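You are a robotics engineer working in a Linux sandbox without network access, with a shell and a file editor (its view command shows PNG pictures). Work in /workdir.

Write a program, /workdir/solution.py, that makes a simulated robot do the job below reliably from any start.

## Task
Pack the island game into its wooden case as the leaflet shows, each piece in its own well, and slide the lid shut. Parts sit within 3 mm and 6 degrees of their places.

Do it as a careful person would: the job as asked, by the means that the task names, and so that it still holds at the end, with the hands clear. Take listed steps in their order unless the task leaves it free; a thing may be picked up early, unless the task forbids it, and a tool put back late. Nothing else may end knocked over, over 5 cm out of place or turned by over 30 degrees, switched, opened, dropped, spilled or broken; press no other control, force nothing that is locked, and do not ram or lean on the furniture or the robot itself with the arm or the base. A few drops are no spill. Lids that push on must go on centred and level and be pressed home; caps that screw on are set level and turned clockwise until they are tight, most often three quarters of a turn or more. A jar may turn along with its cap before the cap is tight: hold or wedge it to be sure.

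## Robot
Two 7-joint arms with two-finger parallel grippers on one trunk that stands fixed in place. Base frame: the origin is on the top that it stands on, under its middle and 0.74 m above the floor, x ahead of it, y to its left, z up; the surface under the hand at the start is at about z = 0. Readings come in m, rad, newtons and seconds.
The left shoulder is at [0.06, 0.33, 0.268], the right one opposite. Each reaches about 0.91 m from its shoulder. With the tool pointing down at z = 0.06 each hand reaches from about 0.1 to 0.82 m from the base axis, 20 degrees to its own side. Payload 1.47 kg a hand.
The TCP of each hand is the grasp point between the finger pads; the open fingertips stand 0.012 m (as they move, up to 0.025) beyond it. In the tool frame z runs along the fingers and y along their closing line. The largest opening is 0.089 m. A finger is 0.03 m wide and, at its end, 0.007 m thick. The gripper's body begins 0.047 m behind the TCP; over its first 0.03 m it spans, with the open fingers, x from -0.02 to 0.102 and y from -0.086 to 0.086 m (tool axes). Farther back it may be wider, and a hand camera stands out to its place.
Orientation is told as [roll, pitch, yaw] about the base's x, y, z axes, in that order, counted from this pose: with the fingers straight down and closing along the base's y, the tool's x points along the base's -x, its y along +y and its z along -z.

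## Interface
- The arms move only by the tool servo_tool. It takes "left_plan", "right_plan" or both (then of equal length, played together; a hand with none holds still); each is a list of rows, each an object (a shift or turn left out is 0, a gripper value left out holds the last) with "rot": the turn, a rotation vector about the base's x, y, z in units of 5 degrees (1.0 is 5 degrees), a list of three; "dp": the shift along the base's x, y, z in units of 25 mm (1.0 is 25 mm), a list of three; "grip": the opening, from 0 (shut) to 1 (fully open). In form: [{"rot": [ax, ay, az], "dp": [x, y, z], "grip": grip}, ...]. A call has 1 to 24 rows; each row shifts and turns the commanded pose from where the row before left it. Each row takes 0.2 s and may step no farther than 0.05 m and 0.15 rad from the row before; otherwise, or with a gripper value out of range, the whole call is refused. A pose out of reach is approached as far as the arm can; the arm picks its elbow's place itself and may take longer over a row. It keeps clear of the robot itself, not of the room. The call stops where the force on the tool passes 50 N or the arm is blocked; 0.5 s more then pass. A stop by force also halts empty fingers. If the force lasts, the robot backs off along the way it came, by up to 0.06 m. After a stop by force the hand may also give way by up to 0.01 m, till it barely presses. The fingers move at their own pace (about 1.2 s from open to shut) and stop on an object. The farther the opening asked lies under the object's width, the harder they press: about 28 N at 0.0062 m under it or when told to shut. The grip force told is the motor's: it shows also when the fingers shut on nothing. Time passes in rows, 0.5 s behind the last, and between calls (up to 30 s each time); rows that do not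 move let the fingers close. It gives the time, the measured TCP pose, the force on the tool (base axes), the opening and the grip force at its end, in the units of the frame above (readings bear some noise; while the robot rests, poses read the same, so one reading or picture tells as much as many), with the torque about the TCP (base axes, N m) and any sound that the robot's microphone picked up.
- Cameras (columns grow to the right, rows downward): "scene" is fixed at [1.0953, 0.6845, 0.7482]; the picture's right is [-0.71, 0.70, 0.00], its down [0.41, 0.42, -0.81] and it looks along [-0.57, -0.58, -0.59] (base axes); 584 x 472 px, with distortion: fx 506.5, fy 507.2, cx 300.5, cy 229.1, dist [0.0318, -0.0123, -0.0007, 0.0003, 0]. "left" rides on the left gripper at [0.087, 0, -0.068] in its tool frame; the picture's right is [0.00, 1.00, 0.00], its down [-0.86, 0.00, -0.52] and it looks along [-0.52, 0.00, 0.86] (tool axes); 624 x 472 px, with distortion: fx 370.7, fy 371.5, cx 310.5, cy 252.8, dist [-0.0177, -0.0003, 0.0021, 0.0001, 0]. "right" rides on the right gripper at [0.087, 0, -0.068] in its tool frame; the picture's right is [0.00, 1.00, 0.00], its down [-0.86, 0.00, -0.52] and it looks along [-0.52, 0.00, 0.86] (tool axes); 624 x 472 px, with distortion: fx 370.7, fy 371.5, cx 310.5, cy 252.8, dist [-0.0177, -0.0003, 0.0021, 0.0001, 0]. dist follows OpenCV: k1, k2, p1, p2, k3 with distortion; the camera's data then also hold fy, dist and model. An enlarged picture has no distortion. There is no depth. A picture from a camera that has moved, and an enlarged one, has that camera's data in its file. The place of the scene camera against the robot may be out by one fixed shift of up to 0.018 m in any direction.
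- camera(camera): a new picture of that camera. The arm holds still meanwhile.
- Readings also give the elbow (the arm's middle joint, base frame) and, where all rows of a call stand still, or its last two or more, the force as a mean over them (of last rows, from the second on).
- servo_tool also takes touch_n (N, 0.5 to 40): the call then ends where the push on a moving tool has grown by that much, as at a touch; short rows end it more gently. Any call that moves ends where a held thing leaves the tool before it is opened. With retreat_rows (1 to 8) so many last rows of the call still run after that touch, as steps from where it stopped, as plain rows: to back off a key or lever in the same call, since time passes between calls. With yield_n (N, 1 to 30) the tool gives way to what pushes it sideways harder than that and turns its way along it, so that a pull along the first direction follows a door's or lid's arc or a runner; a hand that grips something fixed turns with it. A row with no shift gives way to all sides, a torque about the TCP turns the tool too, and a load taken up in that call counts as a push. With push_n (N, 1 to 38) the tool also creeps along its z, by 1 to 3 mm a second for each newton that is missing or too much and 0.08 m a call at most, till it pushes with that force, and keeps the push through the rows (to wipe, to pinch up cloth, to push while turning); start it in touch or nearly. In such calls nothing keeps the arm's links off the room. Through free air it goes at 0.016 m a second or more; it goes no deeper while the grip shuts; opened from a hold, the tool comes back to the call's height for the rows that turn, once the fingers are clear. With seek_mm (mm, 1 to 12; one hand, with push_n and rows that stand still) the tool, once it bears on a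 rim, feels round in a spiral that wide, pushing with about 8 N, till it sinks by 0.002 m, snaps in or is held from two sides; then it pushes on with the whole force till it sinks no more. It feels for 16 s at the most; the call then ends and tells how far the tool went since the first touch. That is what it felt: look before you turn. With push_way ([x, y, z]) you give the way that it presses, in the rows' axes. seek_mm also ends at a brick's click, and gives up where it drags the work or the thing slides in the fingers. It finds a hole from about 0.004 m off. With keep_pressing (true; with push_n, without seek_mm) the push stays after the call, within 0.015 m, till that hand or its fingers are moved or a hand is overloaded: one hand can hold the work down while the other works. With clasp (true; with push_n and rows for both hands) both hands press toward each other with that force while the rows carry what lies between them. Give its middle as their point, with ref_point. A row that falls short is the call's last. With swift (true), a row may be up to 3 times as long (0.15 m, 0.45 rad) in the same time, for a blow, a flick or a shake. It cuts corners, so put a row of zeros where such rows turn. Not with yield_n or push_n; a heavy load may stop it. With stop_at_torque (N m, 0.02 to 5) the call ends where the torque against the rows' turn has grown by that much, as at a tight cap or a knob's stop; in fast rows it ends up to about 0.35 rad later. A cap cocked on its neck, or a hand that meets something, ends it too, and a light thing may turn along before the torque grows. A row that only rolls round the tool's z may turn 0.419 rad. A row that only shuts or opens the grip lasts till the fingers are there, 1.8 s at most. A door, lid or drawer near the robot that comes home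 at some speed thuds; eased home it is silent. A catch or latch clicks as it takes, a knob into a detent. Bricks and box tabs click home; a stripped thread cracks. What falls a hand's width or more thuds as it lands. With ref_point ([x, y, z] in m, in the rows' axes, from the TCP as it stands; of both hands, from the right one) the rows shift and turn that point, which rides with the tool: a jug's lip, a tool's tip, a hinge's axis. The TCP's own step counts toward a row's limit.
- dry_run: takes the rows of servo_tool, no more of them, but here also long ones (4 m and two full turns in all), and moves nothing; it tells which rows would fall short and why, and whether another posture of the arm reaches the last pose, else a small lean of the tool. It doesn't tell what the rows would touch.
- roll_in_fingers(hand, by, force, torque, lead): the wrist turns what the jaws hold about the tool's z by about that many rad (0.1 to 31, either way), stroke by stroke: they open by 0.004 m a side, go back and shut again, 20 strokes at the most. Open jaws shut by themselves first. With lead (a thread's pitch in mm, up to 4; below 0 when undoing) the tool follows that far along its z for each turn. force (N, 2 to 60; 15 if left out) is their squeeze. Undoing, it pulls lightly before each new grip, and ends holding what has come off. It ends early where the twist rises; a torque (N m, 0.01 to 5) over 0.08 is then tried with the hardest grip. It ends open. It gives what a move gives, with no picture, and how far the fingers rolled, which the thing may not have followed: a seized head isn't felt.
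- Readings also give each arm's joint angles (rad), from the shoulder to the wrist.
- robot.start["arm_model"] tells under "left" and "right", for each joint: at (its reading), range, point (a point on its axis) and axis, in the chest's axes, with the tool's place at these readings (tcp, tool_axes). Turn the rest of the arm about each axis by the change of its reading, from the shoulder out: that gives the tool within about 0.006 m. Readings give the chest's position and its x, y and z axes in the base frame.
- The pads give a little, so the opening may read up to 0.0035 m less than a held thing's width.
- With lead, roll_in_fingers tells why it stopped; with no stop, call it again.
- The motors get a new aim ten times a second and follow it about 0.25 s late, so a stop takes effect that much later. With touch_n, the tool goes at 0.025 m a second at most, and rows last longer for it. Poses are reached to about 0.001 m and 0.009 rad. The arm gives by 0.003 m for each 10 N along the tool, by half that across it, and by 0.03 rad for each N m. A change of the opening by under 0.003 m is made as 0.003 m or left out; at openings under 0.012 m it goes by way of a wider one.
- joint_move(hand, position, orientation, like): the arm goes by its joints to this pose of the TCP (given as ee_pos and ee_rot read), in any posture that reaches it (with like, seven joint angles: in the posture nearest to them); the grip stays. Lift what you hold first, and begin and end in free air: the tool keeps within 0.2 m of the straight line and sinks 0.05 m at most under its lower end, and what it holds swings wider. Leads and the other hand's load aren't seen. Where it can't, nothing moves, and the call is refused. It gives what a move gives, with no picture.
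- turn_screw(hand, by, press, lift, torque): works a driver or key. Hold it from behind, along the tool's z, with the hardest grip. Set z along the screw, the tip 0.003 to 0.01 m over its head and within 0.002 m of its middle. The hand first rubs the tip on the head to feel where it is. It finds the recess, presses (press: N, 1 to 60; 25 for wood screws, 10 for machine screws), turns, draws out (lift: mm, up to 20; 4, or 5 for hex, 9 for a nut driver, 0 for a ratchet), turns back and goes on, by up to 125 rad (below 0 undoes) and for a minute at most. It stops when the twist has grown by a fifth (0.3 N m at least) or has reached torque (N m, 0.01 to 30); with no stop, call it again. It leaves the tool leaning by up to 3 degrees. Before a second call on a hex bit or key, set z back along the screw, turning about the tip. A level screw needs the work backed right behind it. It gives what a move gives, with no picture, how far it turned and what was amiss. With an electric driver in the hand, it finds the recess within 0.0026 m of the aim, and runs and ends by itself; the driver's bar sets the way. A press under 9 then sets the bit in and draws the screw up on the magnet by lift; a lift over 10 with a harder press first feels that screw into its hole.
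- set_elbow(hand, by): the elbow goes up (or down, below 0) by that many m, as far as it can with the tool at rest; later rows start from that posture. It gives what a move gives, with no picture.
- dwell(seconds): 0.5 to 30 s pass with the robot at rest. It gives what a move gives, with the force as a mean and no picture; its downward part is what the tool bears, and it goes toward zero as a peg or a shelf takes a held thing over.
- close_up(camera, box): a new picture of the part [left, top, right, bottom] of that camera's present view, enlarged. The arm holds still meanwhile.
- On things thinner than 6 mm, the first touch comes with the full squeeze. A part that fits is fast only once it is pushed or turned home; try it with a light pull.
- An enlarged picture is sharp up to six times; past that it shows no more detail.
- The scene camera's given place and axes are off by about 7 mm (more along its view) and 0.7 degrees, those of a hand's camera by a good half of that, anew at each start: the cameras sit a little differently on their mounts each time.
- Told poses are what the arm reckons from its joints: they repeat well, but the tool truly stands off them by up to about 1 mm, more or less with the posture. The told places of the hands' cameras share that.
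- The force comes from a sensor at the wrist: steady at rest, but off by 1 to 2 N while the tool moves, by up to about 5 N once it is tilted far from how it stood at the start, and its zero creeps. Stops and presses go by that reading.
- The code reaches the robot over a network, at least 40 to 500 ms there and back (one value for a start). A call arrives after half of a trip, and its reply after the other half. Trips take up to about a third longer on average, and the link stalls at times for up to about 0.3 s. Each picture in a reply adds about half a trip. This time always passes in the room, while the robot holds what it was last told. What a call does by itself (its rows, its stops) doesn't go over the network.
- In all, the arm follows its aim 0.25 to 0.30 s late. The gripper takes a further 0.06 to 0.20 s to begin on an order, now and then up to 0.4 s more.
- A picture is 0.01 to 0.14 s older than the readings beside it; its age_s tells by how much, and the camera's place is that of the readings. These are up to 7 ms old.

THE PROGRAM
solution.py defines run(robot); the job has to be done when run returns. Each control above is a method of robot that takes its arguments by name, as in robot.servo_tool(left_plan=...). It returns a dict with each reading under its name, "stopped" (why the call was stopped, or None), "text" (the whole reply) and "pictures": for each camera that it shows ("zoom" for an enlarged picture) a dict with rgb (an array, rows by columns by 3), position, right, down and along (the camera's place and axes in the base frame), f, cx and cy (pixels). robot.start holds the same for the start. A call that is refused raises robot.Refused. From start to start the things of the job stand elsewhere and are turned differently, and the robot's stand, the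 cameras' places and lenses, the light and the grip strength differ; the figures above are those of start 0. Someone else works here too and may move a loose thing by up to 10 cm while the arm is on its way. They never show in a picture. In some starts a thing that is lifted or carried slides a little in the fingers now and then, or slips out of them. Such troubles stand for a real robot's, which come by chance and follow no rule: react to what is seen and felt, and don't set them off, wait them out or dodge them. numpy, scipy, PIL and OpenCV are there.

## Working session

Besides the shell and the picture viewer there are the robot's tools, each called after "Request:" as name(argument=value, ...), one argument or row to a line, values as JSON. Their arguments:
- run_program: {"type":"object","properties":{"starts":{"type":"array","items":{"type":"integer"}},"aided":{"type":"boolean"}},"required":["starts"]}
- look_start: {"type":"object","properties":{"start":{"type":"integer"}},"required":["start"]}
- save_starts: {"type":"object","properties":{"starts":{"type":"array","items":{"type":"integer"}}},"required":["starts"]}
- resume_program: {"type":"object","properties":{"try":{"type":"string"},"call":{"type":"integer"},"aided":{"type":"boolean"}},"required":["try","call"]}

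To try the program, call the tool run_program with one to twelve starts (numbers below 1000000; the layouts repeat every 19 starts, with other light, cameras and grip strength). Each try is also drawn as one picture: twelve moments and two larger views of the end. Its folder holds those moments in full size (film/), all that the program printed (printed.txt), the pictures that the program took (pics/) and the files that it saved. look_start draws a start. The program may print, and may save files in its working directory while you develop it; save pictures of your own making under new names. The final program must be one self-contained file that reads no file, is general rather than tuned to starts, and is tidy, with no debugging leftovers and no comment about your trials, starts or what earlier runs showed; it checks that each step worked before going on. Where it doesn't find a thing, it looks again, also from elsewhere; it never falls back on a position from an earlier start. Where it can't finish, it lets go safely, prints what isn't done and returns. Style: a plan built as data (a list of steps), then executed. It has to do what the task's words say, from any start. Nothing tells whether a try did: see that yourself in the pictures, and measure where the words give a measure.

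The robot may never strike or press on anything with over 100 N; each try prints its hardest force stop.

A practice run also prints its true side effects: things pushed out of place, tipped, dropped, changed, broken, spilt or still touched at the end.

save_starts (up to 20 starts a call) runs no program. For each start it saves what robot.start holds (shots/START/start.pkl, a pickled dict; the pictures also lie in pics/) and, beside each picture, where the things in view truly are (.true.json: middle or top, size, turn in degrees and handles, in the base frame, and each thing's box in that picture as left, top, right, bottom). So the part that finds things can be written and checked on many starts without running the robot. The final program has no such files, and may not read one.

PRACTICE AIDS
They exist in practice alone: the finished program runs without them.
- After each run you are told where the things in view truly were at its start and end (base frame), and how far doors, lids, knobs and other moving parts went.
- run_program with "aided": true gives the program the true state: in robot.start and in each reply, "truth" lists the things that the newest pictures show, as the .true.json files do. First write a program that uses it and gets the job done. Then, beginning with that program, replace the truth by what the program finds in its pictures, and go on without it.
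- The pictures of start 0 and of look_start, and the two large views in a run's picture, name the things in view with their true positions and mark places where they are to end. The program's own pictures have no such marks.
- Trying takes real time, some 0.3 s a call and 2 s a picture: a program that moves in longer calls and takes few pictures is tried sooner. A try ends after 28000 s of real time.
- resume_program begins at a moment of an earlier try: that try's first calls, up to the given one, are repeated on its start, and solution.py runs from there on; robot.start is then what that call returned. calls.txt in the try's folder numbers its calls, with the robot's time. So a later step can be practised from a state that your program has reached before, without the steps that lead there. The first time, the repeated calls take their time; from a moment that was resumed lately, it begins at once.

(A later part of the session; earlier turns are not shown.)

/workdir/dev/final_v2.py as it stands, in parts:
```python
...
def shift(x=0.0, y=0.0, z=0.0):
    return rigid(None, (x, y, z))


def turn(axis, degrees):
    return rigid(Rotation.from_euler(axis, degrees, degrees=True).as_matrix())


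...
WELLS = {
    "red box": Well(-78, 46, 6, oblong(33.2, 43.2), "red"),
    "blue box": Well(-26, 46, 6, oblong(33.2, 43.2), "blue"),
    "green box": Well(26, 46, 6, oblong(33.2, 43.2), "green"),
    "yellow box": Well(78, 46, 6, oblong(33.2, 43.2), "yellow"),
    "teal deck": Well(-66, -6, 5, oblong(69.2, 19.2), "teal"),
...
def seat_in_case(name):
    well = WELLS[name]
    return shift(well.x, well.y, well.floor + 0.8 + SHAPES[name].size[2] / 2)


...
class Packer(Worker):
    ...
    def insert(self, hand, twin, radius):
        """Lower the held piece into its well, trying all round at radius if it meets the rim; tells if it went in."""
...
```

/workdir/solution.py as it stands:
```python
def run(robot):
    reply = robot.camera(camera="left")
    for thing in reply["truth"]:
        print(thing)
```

Request:
resume_program(
  try="032_start400",
  call=312,
  aided=true,
)

```text
start 400: the program ran to its end; ended at 472 s after 1 calls; force stops 0; side effects: none; picture: runs/034_start400/film.png
truly, at the start (base frame, m): game case middle [0.532, -0.003, 0.032], turned 88.0 degrees; player box middle [0.424, -0.283, 0.023], turned 90.0 degrees; player box middle [0.424, -0.413, 0.023], turned 90.0 degrees; player box middle [0.424, -0.218, 0.023], turned 90.0 degrees; player box middle [0.424, -0.348, 0.023], turned 90.0 degrees; card deck middle [0.509, -0.258, 0.027], turned 90.0 degrees; card deck middle [0.509, -0.373, 0.027], turned 90.0 degrees; sand timer middle [0.594, -0.38, 0.017], turned -180.0 degrees; game die middle [0.594, -0.282, 0.015], turned 90.0 degrees; game die middle [0.617, 0.293, 0.015], turned 89.0 degrees; coin pot middle [0.615, 0.213, 0.022], turned 89.0 degrees; lighthouse pawn middle [0.594, -0.217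, 0.026], turned 90.0 degrees; sliding lid middle [0.475, 0.296, 0.028], turned 89.0 degrees; island game leaflet middle [0.202, -0.069, 0.133], turned 90.0 degrees; island game tray middle [0.517, 0.295, 0.009], turned 89.0 degrees; island game tray middle [0.509, -0.313, 0.008], turned 90.0 degrees
truly, at the end (base frame, m): game case middle [0.532, -0.003, 0.032], turned 88.0 degrees; player box middle [0.483, -0.079, 0.025], turned 88.0 degrees; player box middle [0.485, -0.026, 0.025], turned 88.0 degrees; player box middle [0.487, 0.026, 0.025], turned 88.0 degrees; player box middle [0.489, 0.078, 0.025], turned 88.0 degrees; card deck middle [0.536, -0.069, 0.028], turned 88.0 degrees; card deck middle [0.575, -0.07, 0.028], turned 88.0 degrees; sand timer middle [0.537, 0.022, 0.023], turned 178.0 degrees; game die middle [0.581, -0.005, 0.023], turned 88.0 degrees; game die middle [0.583, 0.035, 0.023], turned 88.0 degrees; coin pot middle [0.582, 0.081, 0.026], turned 83.0 degrees; lighthouse pawn middle [0.539, 0.086, 0.03], turned 103.0 degrees; sliding lid middle [0.475, 0.296, 0.028], turned 89.0 degrees; island game tray middle [0.517, 0.295, 0.009], turned 89.0 degrees; island game tray middle [0.509, -0.313, 0.008], turned 90.0 degrees; island game leaflet middle [0.202, -0.069, 0.133], turned 90.0 degrees
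{'name': 'game case', 'centre': [0.532, -0.003, 0.032], 'size': [0.24, 0.17, 0.064], 'yaw': 88.0, 'tilt': 0, 'foot_top_z': [0.0, 0.064]}
{'name': 'player box', 'centre': [0.483, -0.079, 0.025], 'size': [0.032, 0.042, 0.036], 'yaw': 88.0, 'tilt': 0, 'foot_top_z': [0.007, 0.043]}
{'name': 'player box', 'centre': [0.485, -0.026, 0.025], 'size': [0.032, 0.042, 0.036], 'yaw': 88.0, 'tilt': 0, 'foot_top_z': [0.007, 0.043]}
{'name': 'player box', 'centre': [0.487, 0.026, 0.025], 'size': [0.032, 0.042, 0.036], 'yaw': 88.0, 'tilt': 0, 'foot_top_z': [0.007, 0.043]}
{'name': 'player box', 'centre': [0.489, 0.078, 0.025], 'size': [0.032, 0.042, 0.036], 'yaw': 88.0, 'tilt': 0, 'foot_top_z': [0.007, 0.043]}
{'name': 'card deck', 'centre': [0.536, -0.069, 0.028], 'size': [0.068, 0.018, 0.044], 'yaw': 88.0, 'tilt': 0, 'foot_top_z': [0.006, 0.05]}
{'name': 'card deck', 'centre': [0.575, -0.07, 0.028], 'size': [0.068, 0.018, 0.044], 'yaw': 88.0, 'tilt': 0, 'foot_top_z': [0.006, 0.05]}
{'name': 'sand timer', 'centre': [0.537, 0.022, 0.023], 'size': [0.028, 0.024, 0.075], 'yaw': 178.0, 'tilt': 90, 'foot_top_z': [0.011, 0.035]}
{'name': 'game die', 'centre': [0.581, -0.005, 0.023], 'size': [0.02, 0.02, 0.02], 'yaw': 88.0, 'tilt': 0, 'foot_top_z': [0.013, 0.033]}
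{'name': 'game die', 'centre': [0.583, 0.035, 0.023], 'size': [0.02, 0.02, 0.02], 'yaw': 88.0, 'tilt': 0, 'foot_top_z': [0.013, 0.033]}
{'name': 'coin pot', 'centre': [0.582, 0.081, 0.026], 'size': [0.03, 0.03, 0.033], 'yaw': 83.0, 'tilt': 0, 'foot_top_z': [0.009, 0.042]}
{'name': 'lighthouse pawn', 'centre': [0.539, 0.086, 0.03], 'size': [0.02, 0.02, 0.041], 'yaw': 103.0, 'tilt': 0, 'foot_top_z': [0.009, 0.05]}
{'name': 'sliding lid', 'centre': [0.475, 0.296, 0.028], 'size': [0.231, 0.161, 0.021], 'yaw': 89.0, 'tilt': 0, 'foot_top_z': [0.017, 0.038]}
{'name': 'island game tray', 'centre': [0.517, 0.295, 0.009], 'size': [0.29, 0.29, 0.017], 'yaw': 89.0, 'tilt': 0, 'foot_top_z': [0.0, 0.017]}
{'name': 'island game tray', 'centre': [0.509, -0.313, 0.008], 'size': [0.29, 0.29, 0.016], 'yaw': 90.0, 'tilt': 0, 'foot_top_z': [0.0, 0.016]}
{'name': 'island game leaflet', 'centre': [0.202, -0.069, 0.133], 'size': [0.42, 0.193, 0.265], 'yaw': 90.0, 'tilt': 0, 'foot_top_z': [0.0, 0.265]}
```

```bash
cd /workdir && cp dev/final_v2.py solution.py && cmp solution.py runs/032_start411/solution.py && echo "restored: same as the file tried in 032"
python3 - <<'E'
import sys; sys.path.insert(0,'.')
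from solution import *
T={402:((479,-14,90),[(434,-92),(433,-40),(433,12),(432,64),(485,-80),(525,-80),(484,10),(481,75),(526,72),(528,-13),(528,26)]),
400:((532,-3,88),[(483,-79),(485,-26),(487,26),(489,78),(536,-69),(575,-70),(537,22),(539,86),(582,81),(581,-5),(583,35)])}
for s,(c,ps) in T.items():
    C=shift(*c[:2])@turn('z',c[2])
    print(s,[round(float(np.linalg.norm((C@seat_in_case(n))[:2,3]-p)),1) for n,p in zip(WELLS,ps)])
E
grep -nE "open\(|pickle|truth|sleep|dwell|np\.load|imread|imwrite|start [0-9]" solution.py; python3 -m py_compile solution.py && echo compiles; awk 'length>120' solution.py | wc -l; cat runs/029_*/printed.txt runs/032_*/printed.txt | sort | uniq -c
```

```text
restored: same as the file tried in 032
402 [1.0, 0.0, 0.0, 1.0, 0.0, 0.0, 0.0, 1.0, 0.0, 1.0, 0.0]
400 [0.5, 1.4, 1.4, 1.5, 0.4, 0.9, 1.5, 0.9, 0.3, 0.3, 0.7]
compiles
0
     24 The game is packed and the lid is shut.
      1 Trying to check the right camera against the case: the case has moved.
      1 Trying to check the right camera against the case: the views of the right camera do not agree.
      1 Trying to feed the lid into its grooves: the lid does not stay in the fingers.
      4 Trying to put the coin pot into its well: the coin pot slipped out of the fingers.
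      1 Trying to put the lighthouse into its well: the lighthouse has slid too far in the fingers.
      3 Trying to put the lighthouse into its well: the lighthouse slipped out of the fingers.
      1 Trying to put the red box into its well: the red box has moved.
      1 Trying to put the yellow box into its well: something is in the way to the yellow box.
      1 Trying to slide the lid shut: the case has moved.
      1 Trying to stand the case so that the lid can slide in: the case has moved.
```

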